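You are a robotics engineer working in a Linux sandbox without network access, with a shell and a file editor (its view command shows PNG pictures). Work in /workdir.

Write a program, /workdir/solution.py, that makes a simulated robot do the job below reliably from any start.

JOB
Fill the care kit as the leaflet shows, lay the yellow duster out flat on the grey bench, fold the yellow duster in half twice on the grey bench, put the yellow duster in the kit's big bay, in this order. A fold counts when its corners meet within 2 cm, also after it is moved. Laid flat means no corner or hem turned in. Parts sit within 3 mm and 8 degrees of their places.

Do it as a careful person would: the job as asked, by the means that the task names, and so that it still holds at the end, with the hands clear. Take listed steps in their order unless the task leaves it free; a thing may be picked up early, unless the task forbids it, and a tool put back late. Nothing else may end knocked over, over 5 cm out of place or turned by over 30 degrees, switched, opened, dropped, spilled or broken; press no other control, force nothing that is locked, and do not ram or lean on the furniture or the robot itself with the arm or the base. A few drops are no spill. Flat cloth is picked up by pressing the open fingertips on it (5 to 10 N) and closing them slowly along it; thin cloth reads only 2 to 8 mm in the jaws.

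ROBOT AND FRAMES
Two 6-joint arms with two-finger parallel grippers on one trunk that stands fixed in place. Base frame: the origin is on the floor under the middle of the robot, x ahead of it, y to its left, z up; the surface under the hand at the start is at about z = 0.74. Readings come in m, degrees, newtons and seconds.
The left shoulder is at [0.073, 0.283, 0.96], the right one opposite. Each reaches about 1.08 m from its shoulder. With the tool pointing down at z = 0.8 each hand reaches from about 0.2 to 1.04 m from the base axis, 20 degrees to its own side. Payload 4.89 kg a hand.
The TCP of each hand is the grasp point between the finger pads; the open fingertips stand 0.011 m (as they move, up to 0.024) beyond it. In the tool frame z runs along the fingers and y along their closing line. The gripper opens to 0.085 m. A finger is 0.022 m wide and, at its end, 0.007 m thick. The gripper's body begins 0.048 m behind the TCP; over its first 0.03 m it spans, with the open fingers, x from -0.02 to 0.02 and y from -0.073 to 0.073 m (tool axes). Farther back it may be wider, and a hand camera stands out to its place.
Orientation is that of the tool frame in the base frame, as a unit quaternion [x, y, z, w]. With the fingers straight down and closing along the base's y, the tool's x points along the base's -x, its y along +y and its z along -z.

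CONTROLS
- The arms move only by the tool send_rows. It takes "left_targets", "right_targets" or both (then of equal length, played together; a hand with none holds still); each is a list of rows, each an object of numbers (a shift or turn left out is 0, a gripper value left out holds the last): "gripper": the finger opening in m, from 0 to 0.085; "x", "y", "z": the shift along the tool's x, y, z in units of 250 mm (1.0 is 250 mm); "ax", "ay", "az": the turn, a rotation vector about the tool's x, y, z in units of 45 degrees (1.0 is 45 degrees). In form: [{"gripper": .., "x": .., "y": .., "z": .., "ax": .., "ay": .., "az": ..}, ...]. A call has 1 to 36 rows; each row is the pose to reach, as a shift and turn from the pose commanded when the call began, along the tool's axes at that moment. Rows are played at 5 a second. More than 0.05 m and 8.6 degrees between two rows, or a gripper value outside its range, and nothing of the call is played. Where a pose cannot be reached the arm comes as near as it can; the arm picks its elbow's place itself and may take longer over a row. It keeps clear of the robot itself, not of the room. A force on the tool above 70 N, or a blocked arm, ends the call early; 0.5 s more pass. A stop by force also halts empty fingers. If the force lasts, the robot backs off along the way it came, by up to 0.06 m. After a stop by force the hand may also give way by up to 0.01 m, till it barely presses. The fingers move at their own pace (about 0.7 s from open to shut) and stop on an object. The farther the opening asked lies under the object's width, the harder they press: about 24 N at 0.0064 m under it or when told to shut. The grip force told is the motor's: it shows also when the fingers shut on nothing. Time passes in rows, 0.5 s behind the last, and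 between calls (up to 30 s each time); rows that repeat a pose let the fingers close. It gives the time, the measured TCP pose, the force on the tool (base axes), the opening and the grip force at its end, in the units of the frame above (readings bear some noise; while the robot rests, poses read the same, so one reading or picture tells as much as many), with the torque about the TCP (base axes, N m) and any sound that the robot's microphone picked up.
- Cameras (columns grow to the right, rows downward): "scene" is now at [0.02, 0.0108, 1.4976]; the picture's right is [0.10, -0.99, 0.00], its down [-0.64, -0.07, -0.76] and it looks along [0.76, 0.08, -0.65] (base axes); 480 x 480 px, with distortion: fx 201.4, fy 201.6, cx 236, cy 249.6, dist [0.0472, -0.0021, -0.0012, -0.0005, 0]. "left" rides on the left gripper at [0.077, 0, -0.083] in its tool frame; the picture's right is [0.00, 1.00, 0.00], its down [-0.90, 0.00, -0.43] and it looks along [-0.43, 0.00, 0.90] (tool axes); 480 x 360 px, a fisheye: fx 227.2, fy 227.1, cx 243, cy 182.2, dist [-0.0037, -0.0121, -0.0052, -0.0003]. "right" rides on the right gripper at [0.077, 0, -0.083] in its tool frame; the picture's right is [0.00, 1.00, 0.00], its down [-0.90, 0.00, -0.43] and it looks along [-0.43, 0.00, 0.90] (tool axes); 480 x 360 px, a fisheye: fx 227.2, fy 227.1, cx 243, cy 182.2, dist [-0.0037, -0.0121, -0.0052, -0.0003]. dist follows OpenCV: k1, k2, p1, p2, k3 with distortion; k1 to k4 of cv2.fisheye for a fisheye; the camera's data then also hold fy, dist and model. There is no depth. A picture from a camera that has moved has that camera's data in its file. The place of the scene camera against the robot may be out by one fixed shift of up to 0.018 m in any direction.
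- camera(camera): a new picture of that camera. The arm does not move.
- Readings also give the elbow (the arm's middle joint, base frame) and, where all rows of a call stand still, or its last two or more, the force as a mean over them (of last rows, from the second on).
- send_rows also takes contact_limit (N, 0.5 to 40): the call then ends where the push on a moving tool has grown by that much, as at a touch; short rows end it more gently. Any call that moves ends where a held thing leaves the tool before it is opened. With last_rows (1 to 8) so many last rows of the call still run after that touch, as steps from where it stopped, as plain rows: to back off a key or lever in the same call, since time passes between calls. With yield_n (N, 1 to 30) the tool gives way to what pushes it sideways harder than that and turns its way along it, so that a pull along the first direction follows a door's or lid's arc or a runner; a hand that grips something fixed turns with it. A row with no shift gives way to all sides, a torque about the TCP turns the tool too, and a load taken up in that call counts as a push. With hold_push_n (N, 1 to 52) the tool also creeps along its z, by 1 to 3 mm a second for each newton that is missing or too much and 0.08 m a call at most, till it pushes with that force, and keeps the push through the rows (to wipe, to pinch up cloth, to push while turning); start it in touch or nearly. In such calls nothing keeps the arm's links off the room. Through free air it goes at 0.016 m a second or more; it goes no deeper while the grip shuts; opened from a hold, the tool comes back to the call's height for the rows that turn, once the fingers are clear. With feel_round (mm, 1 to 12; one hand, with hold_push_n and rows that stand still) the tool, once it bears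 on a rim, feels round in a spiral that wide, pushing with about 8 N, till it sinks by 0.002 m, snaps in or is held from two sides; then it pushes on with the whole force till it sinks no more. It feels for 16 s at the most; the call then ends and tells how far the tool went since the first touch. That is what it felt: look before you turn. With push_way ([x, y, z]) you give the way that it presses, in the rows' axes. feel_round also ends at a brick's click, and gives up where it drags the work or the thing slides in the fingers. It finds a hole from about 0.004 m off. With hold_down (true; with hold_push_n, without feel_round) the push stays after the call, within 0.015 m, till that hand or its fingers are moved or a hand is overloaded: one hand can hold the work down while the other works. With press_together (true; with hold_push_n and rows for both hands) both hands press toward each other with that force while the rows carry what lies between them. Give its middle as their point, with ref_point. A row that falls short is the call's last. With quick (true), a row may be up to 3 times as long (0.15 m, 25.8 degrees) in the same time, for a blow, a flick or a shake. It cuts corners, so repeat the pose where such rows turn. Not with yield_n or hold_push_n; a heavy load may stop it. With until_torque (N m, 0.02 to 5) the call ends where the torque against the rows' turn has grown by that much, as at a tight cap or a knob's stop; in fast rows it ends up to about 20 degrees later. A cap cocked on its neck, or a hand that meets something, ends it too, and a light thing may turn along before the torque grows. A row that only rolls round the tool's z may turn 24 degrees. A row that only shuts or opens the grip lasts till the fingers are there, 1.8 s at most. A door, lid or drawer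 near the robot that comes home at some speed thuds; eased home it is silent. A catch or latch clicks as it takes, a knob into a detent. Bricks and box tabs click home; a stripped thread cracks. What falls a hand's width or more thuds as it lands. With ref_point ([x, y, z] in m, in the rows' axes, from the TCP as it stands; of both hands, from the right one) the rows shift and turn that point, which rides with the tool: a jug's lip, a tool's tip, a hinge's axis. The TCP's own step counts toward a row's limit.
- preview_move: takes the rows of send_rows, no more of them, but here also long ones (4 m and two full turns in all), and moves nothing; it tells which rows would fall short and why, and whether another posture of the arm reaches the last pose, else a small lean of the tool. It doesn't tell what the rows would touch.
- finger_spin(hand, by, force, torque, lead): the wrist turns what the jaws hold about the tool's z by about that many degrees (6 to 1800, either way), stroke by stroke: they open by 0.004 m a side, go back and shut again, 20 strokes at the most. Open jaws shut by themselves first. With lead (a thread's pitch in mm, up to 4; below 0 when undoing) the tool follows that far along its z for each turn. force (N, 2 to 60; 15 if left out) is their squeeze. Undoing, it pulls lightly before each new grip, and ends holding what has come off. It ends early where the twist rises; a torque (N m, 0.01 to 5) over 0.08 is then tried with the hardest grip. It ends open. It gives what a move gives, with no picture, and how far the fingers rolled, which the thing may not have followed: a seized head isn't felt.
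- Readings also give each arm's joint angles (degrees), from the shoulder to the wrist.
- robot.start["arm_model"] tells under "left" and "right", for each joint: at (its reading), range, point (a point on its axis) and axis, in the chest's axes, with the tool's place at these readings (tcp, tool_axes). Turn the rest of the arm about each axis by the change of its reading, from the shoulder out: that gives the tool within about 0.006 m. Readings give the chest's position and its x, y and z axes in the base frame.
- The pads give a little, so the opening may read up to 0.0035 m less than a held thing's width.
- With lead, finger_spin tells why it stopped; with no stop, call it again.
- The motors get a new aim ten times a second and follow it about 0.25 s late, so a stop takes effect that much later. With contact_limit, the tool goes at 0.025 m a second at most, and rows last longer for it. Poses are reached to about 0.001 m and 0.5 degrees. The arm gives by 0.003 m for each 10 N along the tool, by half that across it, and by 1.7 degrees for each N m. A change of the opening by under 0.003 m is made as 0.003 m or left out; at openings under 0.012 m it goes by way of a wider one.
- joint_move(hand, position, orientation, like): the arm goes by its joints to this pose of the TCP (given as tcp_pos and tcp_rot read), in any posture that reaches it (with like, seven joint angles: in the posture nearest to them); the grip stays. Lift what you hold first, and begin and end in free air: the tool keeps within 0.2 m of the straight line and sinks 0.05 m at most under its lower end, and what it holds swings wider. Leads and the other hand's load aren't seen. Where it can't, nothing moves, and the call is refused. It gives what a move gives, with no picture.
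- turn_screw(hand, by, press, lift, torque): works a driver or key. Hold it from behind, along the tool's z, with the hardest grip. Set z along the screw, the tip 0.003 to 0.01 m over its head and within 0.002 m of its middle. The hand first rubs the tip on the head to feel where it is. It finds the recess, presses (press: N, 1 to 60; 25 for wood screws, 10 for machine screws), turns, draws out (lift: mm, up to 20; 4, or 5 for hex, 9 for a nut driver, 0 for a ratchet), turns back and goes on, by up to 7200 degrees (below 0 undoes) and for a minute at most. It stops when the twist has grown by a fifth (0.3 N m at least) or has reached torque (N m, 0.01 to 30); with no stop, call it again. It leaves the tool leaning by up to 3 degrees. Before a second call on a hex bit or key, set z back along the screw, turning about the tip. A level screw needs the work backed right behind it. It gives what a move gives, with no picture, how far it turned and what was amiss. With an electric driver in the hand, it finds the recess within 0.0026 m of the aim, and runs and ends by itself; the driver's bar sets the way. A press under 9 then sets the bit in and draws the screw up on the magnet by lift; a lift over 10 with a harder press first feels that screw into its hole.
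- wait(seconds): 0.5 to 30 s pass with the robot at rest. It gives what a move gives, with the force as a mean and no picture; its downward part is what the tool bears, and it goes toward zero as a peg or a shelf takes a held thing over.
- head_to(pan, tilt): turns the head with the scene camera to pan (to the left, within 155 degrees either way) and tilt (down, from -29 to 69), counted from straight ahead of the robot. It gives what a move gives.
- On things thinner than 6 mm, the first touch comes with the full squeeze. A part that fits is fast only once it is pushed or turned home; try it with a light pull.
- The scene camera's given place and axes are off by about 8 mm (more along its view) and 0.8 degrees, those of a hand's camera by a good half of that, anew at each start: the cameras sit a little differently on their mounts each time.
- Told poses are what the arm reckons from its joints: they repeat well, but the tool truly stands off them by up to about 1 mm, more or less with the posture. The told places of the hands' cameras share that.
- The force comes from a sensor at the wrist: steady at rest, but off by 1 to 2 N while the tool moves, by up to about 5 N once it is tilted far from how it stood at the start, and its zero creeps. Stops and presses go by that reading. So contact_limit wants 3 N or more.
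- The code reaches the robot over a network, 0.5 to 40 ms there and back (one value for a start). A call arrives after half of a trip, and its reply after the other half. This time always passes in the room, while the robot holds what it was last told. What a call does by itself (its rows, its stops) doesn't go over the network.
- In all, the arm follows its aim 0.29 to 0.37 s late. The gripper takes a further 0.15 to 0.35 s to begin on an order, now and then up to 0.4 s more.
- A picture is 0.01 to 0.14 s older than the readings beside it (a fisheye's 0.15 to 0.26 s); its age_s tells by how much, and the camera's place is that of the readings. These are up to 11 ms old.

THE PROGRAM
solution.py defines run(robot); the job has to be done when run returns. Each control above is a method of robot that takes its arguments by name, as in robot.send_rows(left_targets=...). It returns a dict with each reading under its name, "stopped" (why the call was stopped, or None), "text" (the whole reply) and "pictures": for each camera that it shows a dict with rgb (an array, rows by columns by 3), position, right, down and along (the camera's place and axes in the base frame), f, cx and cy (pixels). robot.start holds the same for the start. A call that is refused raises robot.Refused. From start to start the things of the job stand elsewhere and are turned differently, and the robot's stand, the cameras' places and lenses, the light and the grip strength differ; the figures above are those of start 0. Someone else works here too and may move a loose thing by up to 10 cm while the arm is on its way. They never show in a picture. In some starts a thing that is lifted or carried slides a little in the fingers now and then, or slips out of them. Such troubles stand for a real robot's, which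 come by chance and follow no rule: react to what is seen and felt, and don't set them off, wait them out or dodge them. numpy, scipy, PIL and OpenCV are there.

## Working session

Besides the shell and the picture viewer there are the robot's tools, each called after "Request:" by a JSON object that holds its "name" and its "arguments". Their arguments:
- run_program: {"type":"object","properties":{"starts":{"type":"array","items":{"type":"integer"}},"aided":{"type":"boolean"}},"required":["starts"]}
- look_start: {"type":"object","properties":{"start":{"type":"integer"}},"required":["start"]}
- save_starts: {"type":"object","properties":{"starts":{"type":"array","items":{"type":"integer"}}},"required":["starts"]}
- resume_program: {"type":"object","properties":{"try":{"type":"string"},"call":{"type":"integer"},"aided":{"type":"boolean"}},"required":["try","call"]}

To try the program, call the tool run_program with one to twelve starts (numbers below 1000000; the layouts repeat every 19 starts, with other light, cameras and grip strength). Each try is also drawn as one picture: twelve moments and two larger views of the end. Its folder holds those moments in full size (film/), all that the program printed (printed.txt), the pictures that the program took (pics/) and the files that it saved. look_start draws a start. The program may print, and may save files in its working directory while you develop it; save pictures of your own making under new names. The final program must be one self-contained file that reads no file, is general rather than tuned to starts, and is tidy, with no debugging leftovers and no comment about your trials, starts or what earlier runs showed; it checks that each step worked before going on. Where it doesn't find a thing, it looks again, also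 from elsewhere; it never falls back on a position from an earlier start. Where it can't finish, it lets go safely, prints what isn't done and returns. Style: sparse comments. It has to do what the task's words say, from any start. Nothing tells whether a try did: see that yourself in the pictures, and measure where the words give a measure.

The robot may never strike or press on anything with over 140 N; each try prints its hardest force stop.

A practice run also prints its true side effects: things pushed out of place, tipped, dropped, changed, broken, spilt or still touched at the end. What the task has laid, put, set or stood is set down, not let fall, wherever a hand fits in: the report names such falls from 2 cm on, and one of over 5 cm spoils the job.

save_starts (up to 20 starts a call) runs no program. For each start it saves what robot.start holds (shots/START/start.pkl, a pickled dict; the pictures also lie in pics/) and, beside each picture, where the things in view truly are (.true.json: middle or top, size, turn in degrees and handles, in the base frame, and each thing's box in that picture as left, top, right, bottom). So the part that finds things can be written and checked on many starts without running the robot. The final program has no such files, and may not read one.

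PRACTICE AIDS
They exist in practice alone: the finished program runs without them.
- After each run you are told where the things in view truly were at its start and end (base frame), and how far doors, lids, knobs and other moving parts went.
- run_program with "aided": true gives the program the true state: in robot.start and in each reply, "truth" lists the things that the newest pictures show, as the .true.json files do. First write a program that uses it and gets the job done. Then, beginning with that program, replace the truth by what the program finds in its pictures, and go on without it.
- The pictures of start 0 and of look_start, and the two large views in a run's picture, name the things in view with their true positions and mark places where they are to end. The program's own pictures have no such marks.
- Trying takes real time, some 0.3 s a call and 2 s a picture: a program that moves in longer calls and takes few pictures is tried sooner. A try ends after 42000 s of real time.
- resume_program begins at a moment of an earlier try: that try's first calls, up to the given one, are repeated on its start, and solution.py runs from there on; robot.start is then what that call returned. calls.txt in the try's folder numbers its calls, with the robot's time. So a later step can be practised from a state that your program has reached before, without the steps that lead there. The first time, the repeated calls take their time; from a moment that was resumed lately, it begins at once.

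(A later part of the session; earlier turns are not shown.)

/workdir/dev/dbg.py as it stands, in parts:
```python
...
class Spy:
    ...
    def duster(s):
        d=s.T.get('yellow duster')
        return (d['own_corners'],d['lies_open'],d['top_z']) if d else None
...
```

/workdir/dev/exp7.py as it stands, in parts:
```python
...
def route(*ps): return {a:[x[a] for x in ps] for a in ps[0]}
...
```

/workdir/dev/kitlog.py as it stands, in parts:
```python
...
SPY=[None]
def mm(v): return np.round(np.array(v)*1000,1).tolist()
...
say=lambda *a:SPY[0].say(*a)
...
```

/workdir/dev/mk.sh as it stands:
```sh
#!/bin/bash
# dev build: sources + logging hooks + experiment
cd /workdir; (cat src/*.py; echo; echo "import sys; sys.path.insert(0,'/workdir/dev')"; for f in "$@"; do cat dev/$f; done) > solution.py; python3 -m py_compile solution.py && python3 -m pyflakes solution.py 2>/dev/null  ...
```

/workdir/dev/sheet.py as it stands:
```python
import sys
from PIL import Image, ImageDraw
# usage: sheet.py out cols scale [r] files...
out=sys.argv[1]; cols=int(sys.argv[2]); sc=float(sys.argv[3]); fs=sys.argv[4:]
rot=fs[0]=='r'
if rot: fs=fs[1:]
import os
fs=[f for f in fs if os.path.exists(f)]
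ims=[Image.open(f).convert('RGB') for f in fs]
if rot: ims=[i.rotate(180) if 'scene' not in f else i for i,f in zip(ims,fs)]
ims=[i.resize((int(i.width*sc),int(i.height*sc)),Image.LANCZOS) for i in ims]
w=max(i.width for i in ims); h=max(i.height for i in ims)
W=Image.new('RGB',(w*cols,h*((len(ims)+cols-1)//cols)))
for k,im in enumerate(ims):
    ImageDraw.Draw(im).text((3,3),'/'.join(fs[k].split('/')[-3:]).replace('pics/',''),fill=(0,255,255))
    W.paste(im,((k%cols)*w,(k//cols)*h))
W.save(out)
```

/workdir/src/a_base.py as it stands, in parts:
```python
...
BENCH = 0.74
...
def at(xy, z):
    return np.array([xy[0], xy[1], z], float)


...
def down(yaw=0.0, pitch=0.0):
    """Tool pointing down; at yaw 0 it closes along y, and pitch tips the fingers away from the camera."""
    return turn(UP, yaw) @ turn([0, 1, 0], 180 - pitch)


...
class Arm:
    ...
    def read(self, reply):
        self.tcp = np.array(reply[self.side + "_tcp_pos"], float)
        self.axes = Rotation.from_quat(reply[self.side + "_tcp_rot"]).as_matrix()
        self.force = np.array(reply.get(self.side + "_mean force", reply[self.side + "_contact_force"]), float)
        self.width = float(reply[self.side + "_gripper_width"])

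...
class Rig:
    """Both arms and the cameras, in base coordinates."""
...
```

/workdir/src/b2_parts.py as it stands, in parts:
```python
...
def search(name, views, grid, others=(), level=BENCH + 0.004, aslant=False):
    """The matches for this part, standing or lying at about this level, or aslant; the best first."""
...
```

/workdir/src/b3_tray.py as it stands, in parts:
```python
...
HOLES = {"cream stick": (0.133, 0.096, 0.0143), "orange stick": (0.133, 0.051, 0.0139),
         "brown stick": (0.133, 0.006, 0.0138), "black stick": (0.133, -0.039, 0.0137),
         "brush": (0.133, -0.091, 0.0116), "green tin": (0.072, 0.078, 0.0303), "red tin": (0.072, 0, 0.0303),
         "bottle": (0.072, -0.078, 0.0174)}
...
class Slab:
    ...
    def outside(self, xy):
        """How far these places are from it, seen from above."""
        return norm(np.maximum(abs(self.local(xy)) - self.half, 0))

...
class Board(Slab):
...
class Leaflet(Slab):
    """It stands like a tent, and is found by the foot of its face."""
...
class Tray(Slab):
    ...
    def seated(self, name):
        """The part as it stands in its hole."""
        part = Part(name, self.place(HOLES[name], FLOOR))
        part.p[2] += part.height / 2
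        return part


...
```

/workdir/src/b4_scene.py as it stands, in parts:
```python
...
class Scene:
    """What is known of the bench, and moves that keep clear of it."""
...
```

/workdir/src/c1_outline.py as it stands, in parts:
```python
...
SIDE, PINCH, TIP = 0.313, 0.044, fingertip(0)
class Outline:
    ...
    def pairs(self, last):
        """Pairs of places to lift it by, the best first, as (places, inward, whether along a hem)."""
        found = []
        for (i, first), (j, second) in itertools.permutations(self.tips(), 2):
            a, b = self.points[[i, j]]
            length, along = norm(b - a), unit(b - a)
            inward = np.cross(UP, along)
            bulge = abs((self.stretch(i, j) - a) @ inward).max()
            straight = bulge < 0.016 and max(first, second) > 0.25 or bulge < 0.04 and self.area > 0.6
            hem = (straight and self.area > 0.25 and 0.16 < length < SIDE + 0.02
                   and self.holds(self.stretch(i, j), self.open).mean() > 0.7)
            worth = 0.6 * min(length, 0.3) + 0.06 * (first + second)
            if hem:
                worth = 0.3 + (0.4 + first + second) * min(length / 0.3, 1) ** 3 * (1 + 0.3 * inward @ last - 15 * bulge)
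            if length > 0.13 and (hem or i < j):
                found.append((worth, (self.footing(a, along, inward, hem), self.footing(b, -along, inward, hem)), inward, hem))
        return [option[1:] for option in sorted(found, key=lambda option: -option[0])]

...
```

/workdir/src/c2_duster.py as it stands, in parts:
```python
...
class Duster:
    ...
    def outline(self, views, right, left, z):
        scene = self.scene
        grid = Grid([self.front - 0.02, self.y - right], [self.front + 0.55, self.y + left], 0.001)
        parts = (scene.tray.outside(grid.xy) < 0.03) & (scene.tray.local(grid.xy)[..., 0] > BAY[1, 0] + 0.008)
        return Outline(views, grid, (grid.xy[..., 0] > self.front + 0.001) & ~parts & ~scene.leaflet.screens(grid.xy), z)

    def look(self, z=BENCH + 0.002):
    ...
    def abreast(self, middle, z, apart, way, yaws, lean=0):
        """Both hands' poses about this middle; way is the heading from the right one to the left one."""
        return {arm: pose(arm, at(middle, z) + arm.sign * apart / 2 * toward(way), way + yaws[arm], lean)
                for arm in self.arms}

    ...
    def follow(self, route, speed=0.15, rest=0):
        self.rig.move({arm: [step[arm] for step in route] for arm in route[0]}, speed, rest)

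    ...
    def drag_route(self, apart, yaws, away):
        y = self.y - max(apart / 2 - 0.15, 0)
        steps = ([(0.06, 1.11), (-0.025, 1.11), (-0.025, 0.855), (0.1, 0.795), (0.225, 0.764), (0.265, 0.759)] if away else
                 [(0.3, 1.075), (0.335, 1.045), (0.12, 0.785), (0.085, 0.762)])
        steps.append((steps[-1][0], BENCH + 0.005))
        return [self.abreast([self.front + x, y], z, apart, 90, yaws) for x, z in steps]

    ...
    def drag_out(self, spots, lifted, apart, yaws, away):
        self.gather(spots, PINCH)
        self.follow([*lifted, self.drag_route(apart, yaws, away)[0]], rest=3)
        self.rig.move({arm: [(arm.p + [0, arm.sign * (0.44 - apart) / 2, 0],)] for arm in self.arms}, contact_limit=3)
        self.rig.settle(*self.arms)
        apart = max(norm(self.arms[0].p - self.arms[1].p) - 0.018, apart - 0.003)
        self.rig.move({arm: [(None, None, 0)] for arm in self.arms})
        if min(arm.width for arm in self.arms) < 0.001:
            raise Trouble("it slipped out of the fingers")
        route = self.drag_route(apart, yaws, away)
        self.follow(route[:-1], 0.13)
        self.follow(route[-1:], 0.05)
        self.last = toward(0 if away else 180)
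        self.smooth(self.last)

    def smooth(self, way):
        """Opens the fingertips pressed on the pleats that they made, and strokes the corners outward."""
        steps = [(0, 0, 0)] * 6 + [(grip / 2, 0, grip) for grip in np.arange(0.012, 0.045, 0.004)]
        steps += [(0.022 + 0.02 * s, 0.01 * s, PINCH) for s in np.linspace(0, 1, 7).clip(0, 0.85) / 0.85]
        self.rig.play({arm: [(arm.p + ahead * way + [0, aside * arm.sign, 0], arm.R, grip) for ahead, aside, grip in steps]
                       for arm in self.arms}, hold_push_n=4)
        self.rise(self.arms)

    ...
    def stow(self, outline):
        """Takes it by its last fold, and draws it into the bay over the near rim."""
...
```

View /workdir/dev/a.png

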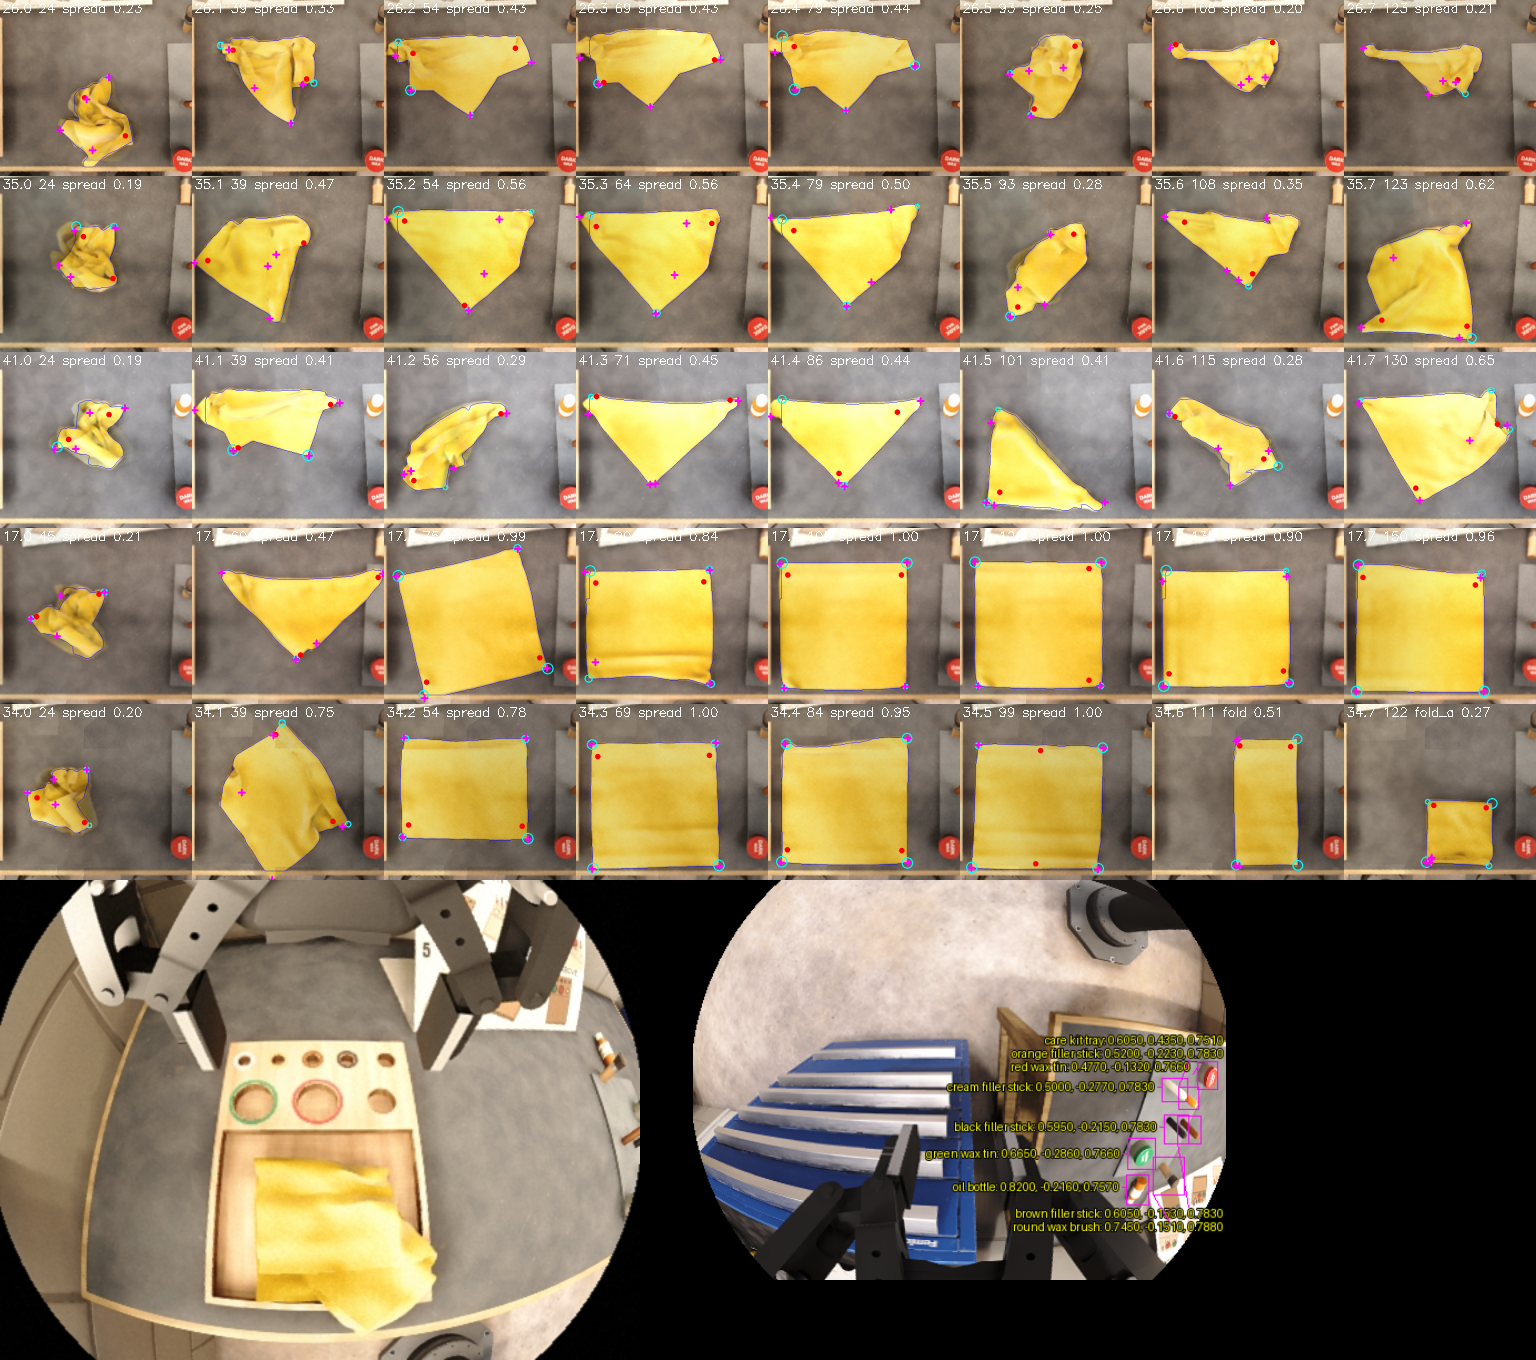

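```bash
cd /workdir/dev; cat exp13.py | head -20; cat ds.py; head -1 ../runs/036_start34/log.txt; sed -n '96,126p' ../runs/036_start34/calls.txt | tr '\n' ';'; grep -n "pinch" ../runs/036_start41/log.txt | sed 's/np.float64//g' | cut -c1-70
```

```text
from dbg import *
@quiet
def run(robot):
    spy=Spy(robot); rig=Rig(spy); L,R=rig.arms
    rig.go(R,at([0.6,-0.1],1.0),turn([1,0,0],45)@down(90),rest=2); rig.go(L,at([0.6,0.14],0.95),down(0),0.053,rest=3)
    for k,yaw in enumerate((0,90)):
        rig.go(L,None,down(yaw),rest=3)
        v=rig.look(R)
        # orthographic-like resample in the plane through the left tool's axis
        u,w=np.meshgrid(np.arange(-0.15,0.15,0.0005),np.arange(0.3,-0.05,-0.0005))
        P=L.tcp+u[...,None]*np.array([1,0,0])+w[...,None]*UP
        im=np.ascontiguousarray(v.sample(v.rgb,P))
        im=(255*(im/255.)**0.5).astype(np.uint8)
        for m,s in zip(*hand_boxes(0.053)):
            c=(m+CORNERS*s)@L.axes.T; a,b=c.min(0),c.max(0)
            cv2.rectangle(im,(int((a[0]+.15)/.0005),int((.3-a[2])/.0005)),(int((b[0]+.15)/.0005),int((.3-b[2])/.0005)),(0,255,0),1)
        cv2.imwrite('hand%d.png'%k,im[...,::-1])
from off import *
import re
def dataset(prefix,want=lambda r:True):
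    """yields run, call, View, {name: Part}, tray"""
    for r in runs(prefix):
        if not want(r): continue
        d='/workdir/runs/'+r; log=pickle.load(open(d+'/truthlog.pkl','rb')); fs=[f for f in sorted(glob.glob(d+'/pics/*.png'),key=lambda f:int(f.split('/')[-1].split('_')[0])) if '/000_' not in f]
        l=[l for l in open(d+'/log.txt') if ' front ' in l][0]; m=[np.array(eval(x))/1000 for x in re.findall(r'\[[-\d., ]+\]',l)[-2:]]
        T=truth(lay(r))
        for e,f in zip(log,fs):
            T.update({t['name']:t for t in e[2] or []}); now={t['name'] for t in e[2] or []}
            parts={n:Part(n,T[k]['centre']) for n,k in zip(SHAPES,N) if k in now and T[k]['tilt']<3}
            t=T['care kit tray']
            yield r,e[0],(lambda f=f,e=e:loadview(f,m[e[1]=='right'],e[3] if len(e)>3 else .085)),parts,Tray(t['centre'],t['yaw']+90)
[21 38s 56r] front 0.405 tray [0.6048 0.4346 0.762 ] 0.97 board 0.86 leaflet [0.9344 0.1002 0.74  ] 8 0.98 [0.932, 0.093, 0.873] [3.5, 1.6, -7.1, 1.4, -3.5, 0.2] [2.7, -4.1, 1.3, 3.2, 0.6, -0.6]
96 258.0 s send_rows;97 261.0 s send_rows;98 261.0 s camera;99 261.1 s camera;100 265.3 s send_rows;101 268.0 s send_rows;102 273.4 s send_rows;103 274.7 s send_rows;104 279.0 s send_rows;105 283.0 s send_rows;106 284.7 s send_rows;107 285.9 s send_rows;108 287.0 s send_rows;109 291.6 s send_rows;110 291.6 s camera;111 291.7 s camera;112 294.7 s send_rows;113 297.3 s send_rows;114 303.2 s send_rows;115 305.1 s send_rows;116 309.2 s send_rows;117 310.9 s send_rows;118 313.5 s send_rows;119 314.6 s send_rows;120 318.2 s send_rows;121 318.2 s camera;122 318.3 s camera;123 321.0 s send_rows;124 323.7 s send_rows;125 329.6 s send_rows;126 330.9 s send_rows;12:[27 64s 154r]   pinch z [0.7682 0.7677] [0.0036, 0.0076] [[-1.0, -1
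15:[35 89s 333r]   pinch z [0.7636 0.7662] [0.0439, 0.0445] [[-0.6, -1
18:[42 109s 382r]   pinch z [0.7661 0.7666] [0.0085, 0.0023] [[0.6, 0.
26:[59 157s 562r]   pinch z [0.7658 0.7683] [0.0029, 0.0076] [[-0.1, 0
29:[67 181s 713r]   pinch z [0.7643 0.7633] [0.0452, 0.0448] [[-1.8, -
32:[74 209s 792r]   pinch z [0.7676 0.7666] [0.004, 0.0043] [[-1.2, 0.
35:[82 232s 914r]   pinch z [0.765  0.7623] [0.0448, 0.0445] [[-1.3, -
38:[89 257s 1000r]   pinch z [0.7665 0.7671] [0.004, 0.0068] [[0.2, 0.
41:[97 276s 1125r]   pinch z [0.7645 0.7643] [0.0448, 0.0448] [[1.4, -
44:[107 305s 1196r]   pinch z [0.7665] [0.0056] [[-1.2, 0.8, 6.8]]
48:[118 346s 1344r]   pinch z [0.7655 0.768 ] [0.0049, 0.0068] [[0.6, 
51:[126 369s 1474r]   pinch z [0.7632 0.765 ] [0.0448, 0.0445] [[-2.1,
54:[133 397s 1552r]   pinch z [0.7656 0.7668] [0.0029, 0.004] [[-0.9, 
57:[141 417s 1641r]   pinch z [0.7641 0.7649] [0.0445, 0.0445] [[-0.2,
```

```bash
cd /workdir; python3 - <<'E'
f='src/c2_duster.py'; s=open(f).read()
s=s.replace("(scene.tray.outside(grid.xy) < 0.03)","(scene.tray.outside(grid.xy) < 0.003)")
old=s[s.index("        y = self.y - max(apart"):s.index("        return [self.abreast([self.front + x, y], z, apart, 90, yaws) for x, z in steps]")]
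s=s.replace(old,'''        y = self.y - max(apart / 2 - 0.138, 0)
        steps = ([(0.06, 1.11), (-0.025, 1.11), (-0.025, 0.855), (0.1, 0.8), (0.25, 0.772), (0.24, 0.745)] if away else
                 [(0.3, 1.075), (0.355, 1.015), (0.135, 0.795), (0.107, 0.772), (0.117, 0.745)])
''')
s=s.replace('''        steps += [(0.022 + 0.02 * s, 0.01 * s, PINCH) for s in np.linspace(0, 1, 7).clip(0, 0.85) / 0.85]''','''        steps += [(0.022 + 0.045 * s, 0.009 * s, PINCH) for s in np.linspace(0, 1.1, 12).clip(0, 1)]''')
s=s.replace('''        self.follow(route[:-1], 0.13)
        self.follow(route[-1:], 0.05)''','''        self.follow(route[:-1], 0.13, 1)
        self.follow(route[-1:], 0.05)''')
open(f,'w').write(s)
f='src/c1_outline.py'; s=open(f).read()
s=s.replace("straight = bulge < 0.016 and max(first, second) > 0.25 or bulge < 0.04 and self.area > 0.6","straight = bulge < 0.016 and (max(first, second) > 0.25 or length > 0.26) or bulge < 0.04 and self.area > 0.6")
s=s.replace("worth = 0.6 * min(length, 0.3) + 0.06 * (first + second)","worth = 0.6 * min(length, 0.3) + 0.06 * (first + second) - 0.1 * (length > 0.35 and self.area > 0.36)")
open(f,'w').write(s)
E
cd dev; python3 cplan.py 0 6 12 7 | cut -c150-330; cat > resumed.py <<'E'
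import re
def resumed(robot,run):
    spy=SPY[0]=Spy(robot); rig=Rig(spy); sc=Scene(rig)
    l=[l for l in open(f'/workdir/runs/{run}/log.txt') if ' front ' in l][0]
    v=[np.array([float(x) for x in re.split(r'[, ]+',m.strip()) if x]) for m in re.findall(r'\[([-\d., ]+)\]',l)]
    sc.front=float(re.search(r'front (\S+)',l)[1]); sc.tray=Tray(v[0],0); sc.end=v[0][1]+.315
    sc.leaflet=Leaflet(v[1],float(re.search(r'leaflet \[.*?\] (\S+)',l)[1])); sc.board=Board([v[0][0],v[0][1]-.645],0)
    rig.left.mount[:]=v[-2]/1000; rig.right.mount[:]=v[-1]/1000; rig.left.parked=at([.42,min(.5,sc.end-.2)],1.02),down()
    sc.parts={n:sc.tray.seated(n) for n in HOLES}
    for a in rig.arms: a.grip=round(a.width,3) if a.width>.015 else 0
    return Duster(sc)
NS=[0]
def snap(tag,cams=('left','right')):
    spy=SPY[0]; ims=[]
    for c in cams:
        rgb=np.asarray(spy.camera(camera=c)['pictures'][c]['rgb']); ims.append(rgb[::-1,::-1] if c!='scene' else rgb[60:420])
    t=spy.duster(); c=np.array(t[0]); say('SNAP',tag,mm(c),t[1:],[a.width for a in DU[0].arms])
    im=np.ascontiguousarray(np.vstack(ims)[...,::-1]); cv2.putText(im,tag,(5,20),0,.7,(0,255,0),2); cv2.imwrite('snap%02d.png'%NS[0],im); NS[0]+=1
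E
cat > exp15.py <<'E'
@quiet
def run(robot):
    d=resumed(robot,'036_start34')
    _pl=Rig.play
    def pl(s,rows,**o):
        if 'hold_push_n' in o: snap('before')
        r=_pl(s,rows,**o)
        if 'hold_push_n' in o: snap('ploughed')
        return r
    Rig.play=pl
    _f=Duster.follow
    def fo(s,route,*a):
        if s.arms[0].grip==0:
            for k,st in enumerate(route): _f(s,[st],a[0] if a else .1,1); snap('step%d'%k)
        else: _f(s,route,*a)
    Duster.follow=fo
    d.stow(d.look(BENCH+.007))
E
./mk.sh kitlog.py clothlog.py resumed.py exp15.py
```

```text
(no output)
```

Request:
{"name": "resume_program", "arguments": {"try": "036_start34", "call": 120, "aided": true}}

```text
start 34: the program ran to its end; ended at 364 s after 39 calls; force stops 0; side effects: none; picture: runs/037_start34/film.png
truly, at the start (base frame, m): green wax tin middle [0.665, -0.286, 0.766], turned 21.0 degrees; red wax tin middle [0.477, -0.132, 0.766], turned -179.0 degrees; oil bottle middle [0.82, -0.216, 0.757], turned 90.0 degrees; cream filler stick middle [0.5, -0.277, 0.783], turned -90.0 degrees; orange filler stick middle [0.52, -0.223, 0.783], turned -90.0 degrees; brown filler stick middle [0.605, -0.153, 0.783], turned -90.0 degrees; black filler stick middle [0.595, -0.215, 0.783], turned -90.0 degrees; round wax brush middle [0.745, -0.151, 0.788], turned -141.0 degrees; yellow duster middle [0.579, 0.161, 0.761], its own corners [[0.636, 0.185, 0.741], [0.66, 0.102, 0.741], [0.574, 0.181, 0.803], [0.603, 0.251, 0.741]], 20% lying open; grey bench top [0.745, 0.11, 0.74], turned -90.0 degrees; kit's big bay top [0.544, 0.435, 0.746], turned -90.0 degrees; care kit tray middle [0.605, 0.435, 0.751], turned -90.0 degrees; polish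 parts board middle [0.605, -0.215, 0.744], turned -90.0 degrees
truly, at the end (base frame, m): green wax tin middle [0.665, -0.286, 0.766], turned 21.0 degrees; red wax tin middle [0.477, -0.132, 0.766], turned -179.0 degrees; oil bottle middle [0.82, -0.216, 0.757], turned 90.0 degrees; cream filler stick middle [0.5, -0.277, 0.783], turned -90.0 degrees; orange filler stick middle [0.52, -0.223, 0.783], turned -90.0 degrees; brown filler stick middle [0.605, -0.153, 0.783], turned -90.0 degrees; black filler stick middle [0.595, -0.215, 0.783], turned -90.0 degrees; round wax brush middle [0.745, -0.151, 0.788], turned -141.0 degrees; yellow duster middle [0.528, 0.436, 0.751], its own corners [[0.449, 0.516, 0.757], [0.473, 0.501, 0.763], [0.459, 0.494, 0.758], [0.454, 0.527, 0.754]], 28% lying open; grey bench top [0.745, 0.11, 0.74], turned -90.0 degrees; kit's big bay top [0.544, 0.435, 0.746], turned -90.0 degrees; care kit tray middle [0.605, 0.435, 0.751], turned -90.0 degrees
```

```bash
cd /workdir/dev; grep "SNAP\|pinch\|LOOK" ../runs/037_start34/log.txt | sed 's/np.float64//g; s/\.0,/,/g; s/\.0\]/]/g' | cut -c1-190; python3 sheet.py a.png 5 0.64 ../runs/037_start34/snap0[0-9].png; python3 cplan.py 0 6 12 7 2>&1 | tail -4 | cut -c1-250
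```

```text
[3 320s 4r] LOOK  area 0.27 open 0.27 whole 1 sides [165.9, 158.6, 163, 158.5] flaw [5.5, 7.3] true [21.2, 6.7, 17, 9.5, 14.5, 23.1] top 0.759
[7 326s 10r] SNAP before [[428, 105, 741], [441, 100, 757], [437, 102, 752], [428, 114, 744]] (0.27, 0.759) [0.0512, 0.0508]
[8 331s 48r]   pinch z [0.7677 0.7666] [0.0044, 0.0041] [[1.4, -1.7, 6], [2, 1.9, 6.5]]
[10 331s 49r] SNAP ploughed [[421, 104, 741], [441, 102, 759], [430, 101, 752], [421, 113, 744]] (0.23, 0.77) [0.0044, 0.0041]
[14 334s 71r] SNAP step0 [[424, 102, 741], [443, 101, 750], [434, 97, 751], [424, 111, 744]] (0.18, 0.84) [0.0041, 0.0036]
[17 336s 85r] SNAP step1 [[495, 114, 783], [464, 103, 818], [474, 95, 801], [478, 119, 790]] (0.08, 0.95) [0.0041, 0.0036]
[20 340s 115r] SNAP step2 [[378, 517, 780], [349, 506, 822], [361, 499, 803], [360, 527, 792]] (0.08, 0.948) [0.0041, 0.0036]
[23 342s 126r] SNAP step3 [[374, 517, 701], [348, 506, 742], [358, 498, 723], [356, 527, 713]] (0.08, 0.868) [0.0041, 0.0036]
[26 344s 141r] SNAP step0 [[381, 519, 729], [401, 506, 750], [389, 498, 746], [385, 531, 740]] (0.19, 0.849) [0.0041, 0.0036]
[29 346s 159r] SNAP step1 [[432, 517, 764], [457, 503, 766], [449, 495, 771], [442, 529, 769]] (0.23, 0.799) [0.0041, 0.0036]
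[32 347s 171r] SNAP step2 [[449, 518, 757], [472, 503, 762], [460, 495, 758], [454, 528, 754]] (0.24, 0.782) [0.0041, 0.0041]
[39 364s 206r] LOOK stow area 0.27 open 0.28 whole 1 sides [172.2, 166.3, 157.7, 162.8] flaw [11.1, 13.3] true [28.9, 16.4, 33.6, 12.4, 24.2, 33.4] top 0.78
0 fold 0.030 ['y-0 l0', 'y-0 l9'] fold_again 0.021 ['y-90 l3', 'y90 l3'] stow 0.021 ['y-90 l5', 'y90 l5'] TATA (29)A(119)(-150) A(60)(-119)(150) 
6 fold 0.026 ['y180 l0', 'y-0 l0'] fold_again 0.021 ['y-90 l3', 'y90 l3'] stow 0.020 ['y-90 l5', 'y90 l5'] TAAT (29)A(119)(-150) A(60)(-119)(150) 
12 fold 0.026 ['y0 l0', 'y180 l0'] fold_again 0.021 ['y-90 l3', 'y90 l5'] stow 0.021 ['y-90 l5', 'y90 l5'] TATA (29)A(119)(-150) A(60)(-119)(150) 
7 fold 0.015 ['y-180 l0', 'y0 l0'] fold_again 0.021 ['y-90 l3', 'y90 l3'] stow 0.019 ['y-90 l5', 'y90 l5'] TAAA (29)A(119)(-150) A(60)(-119)(150) 
```

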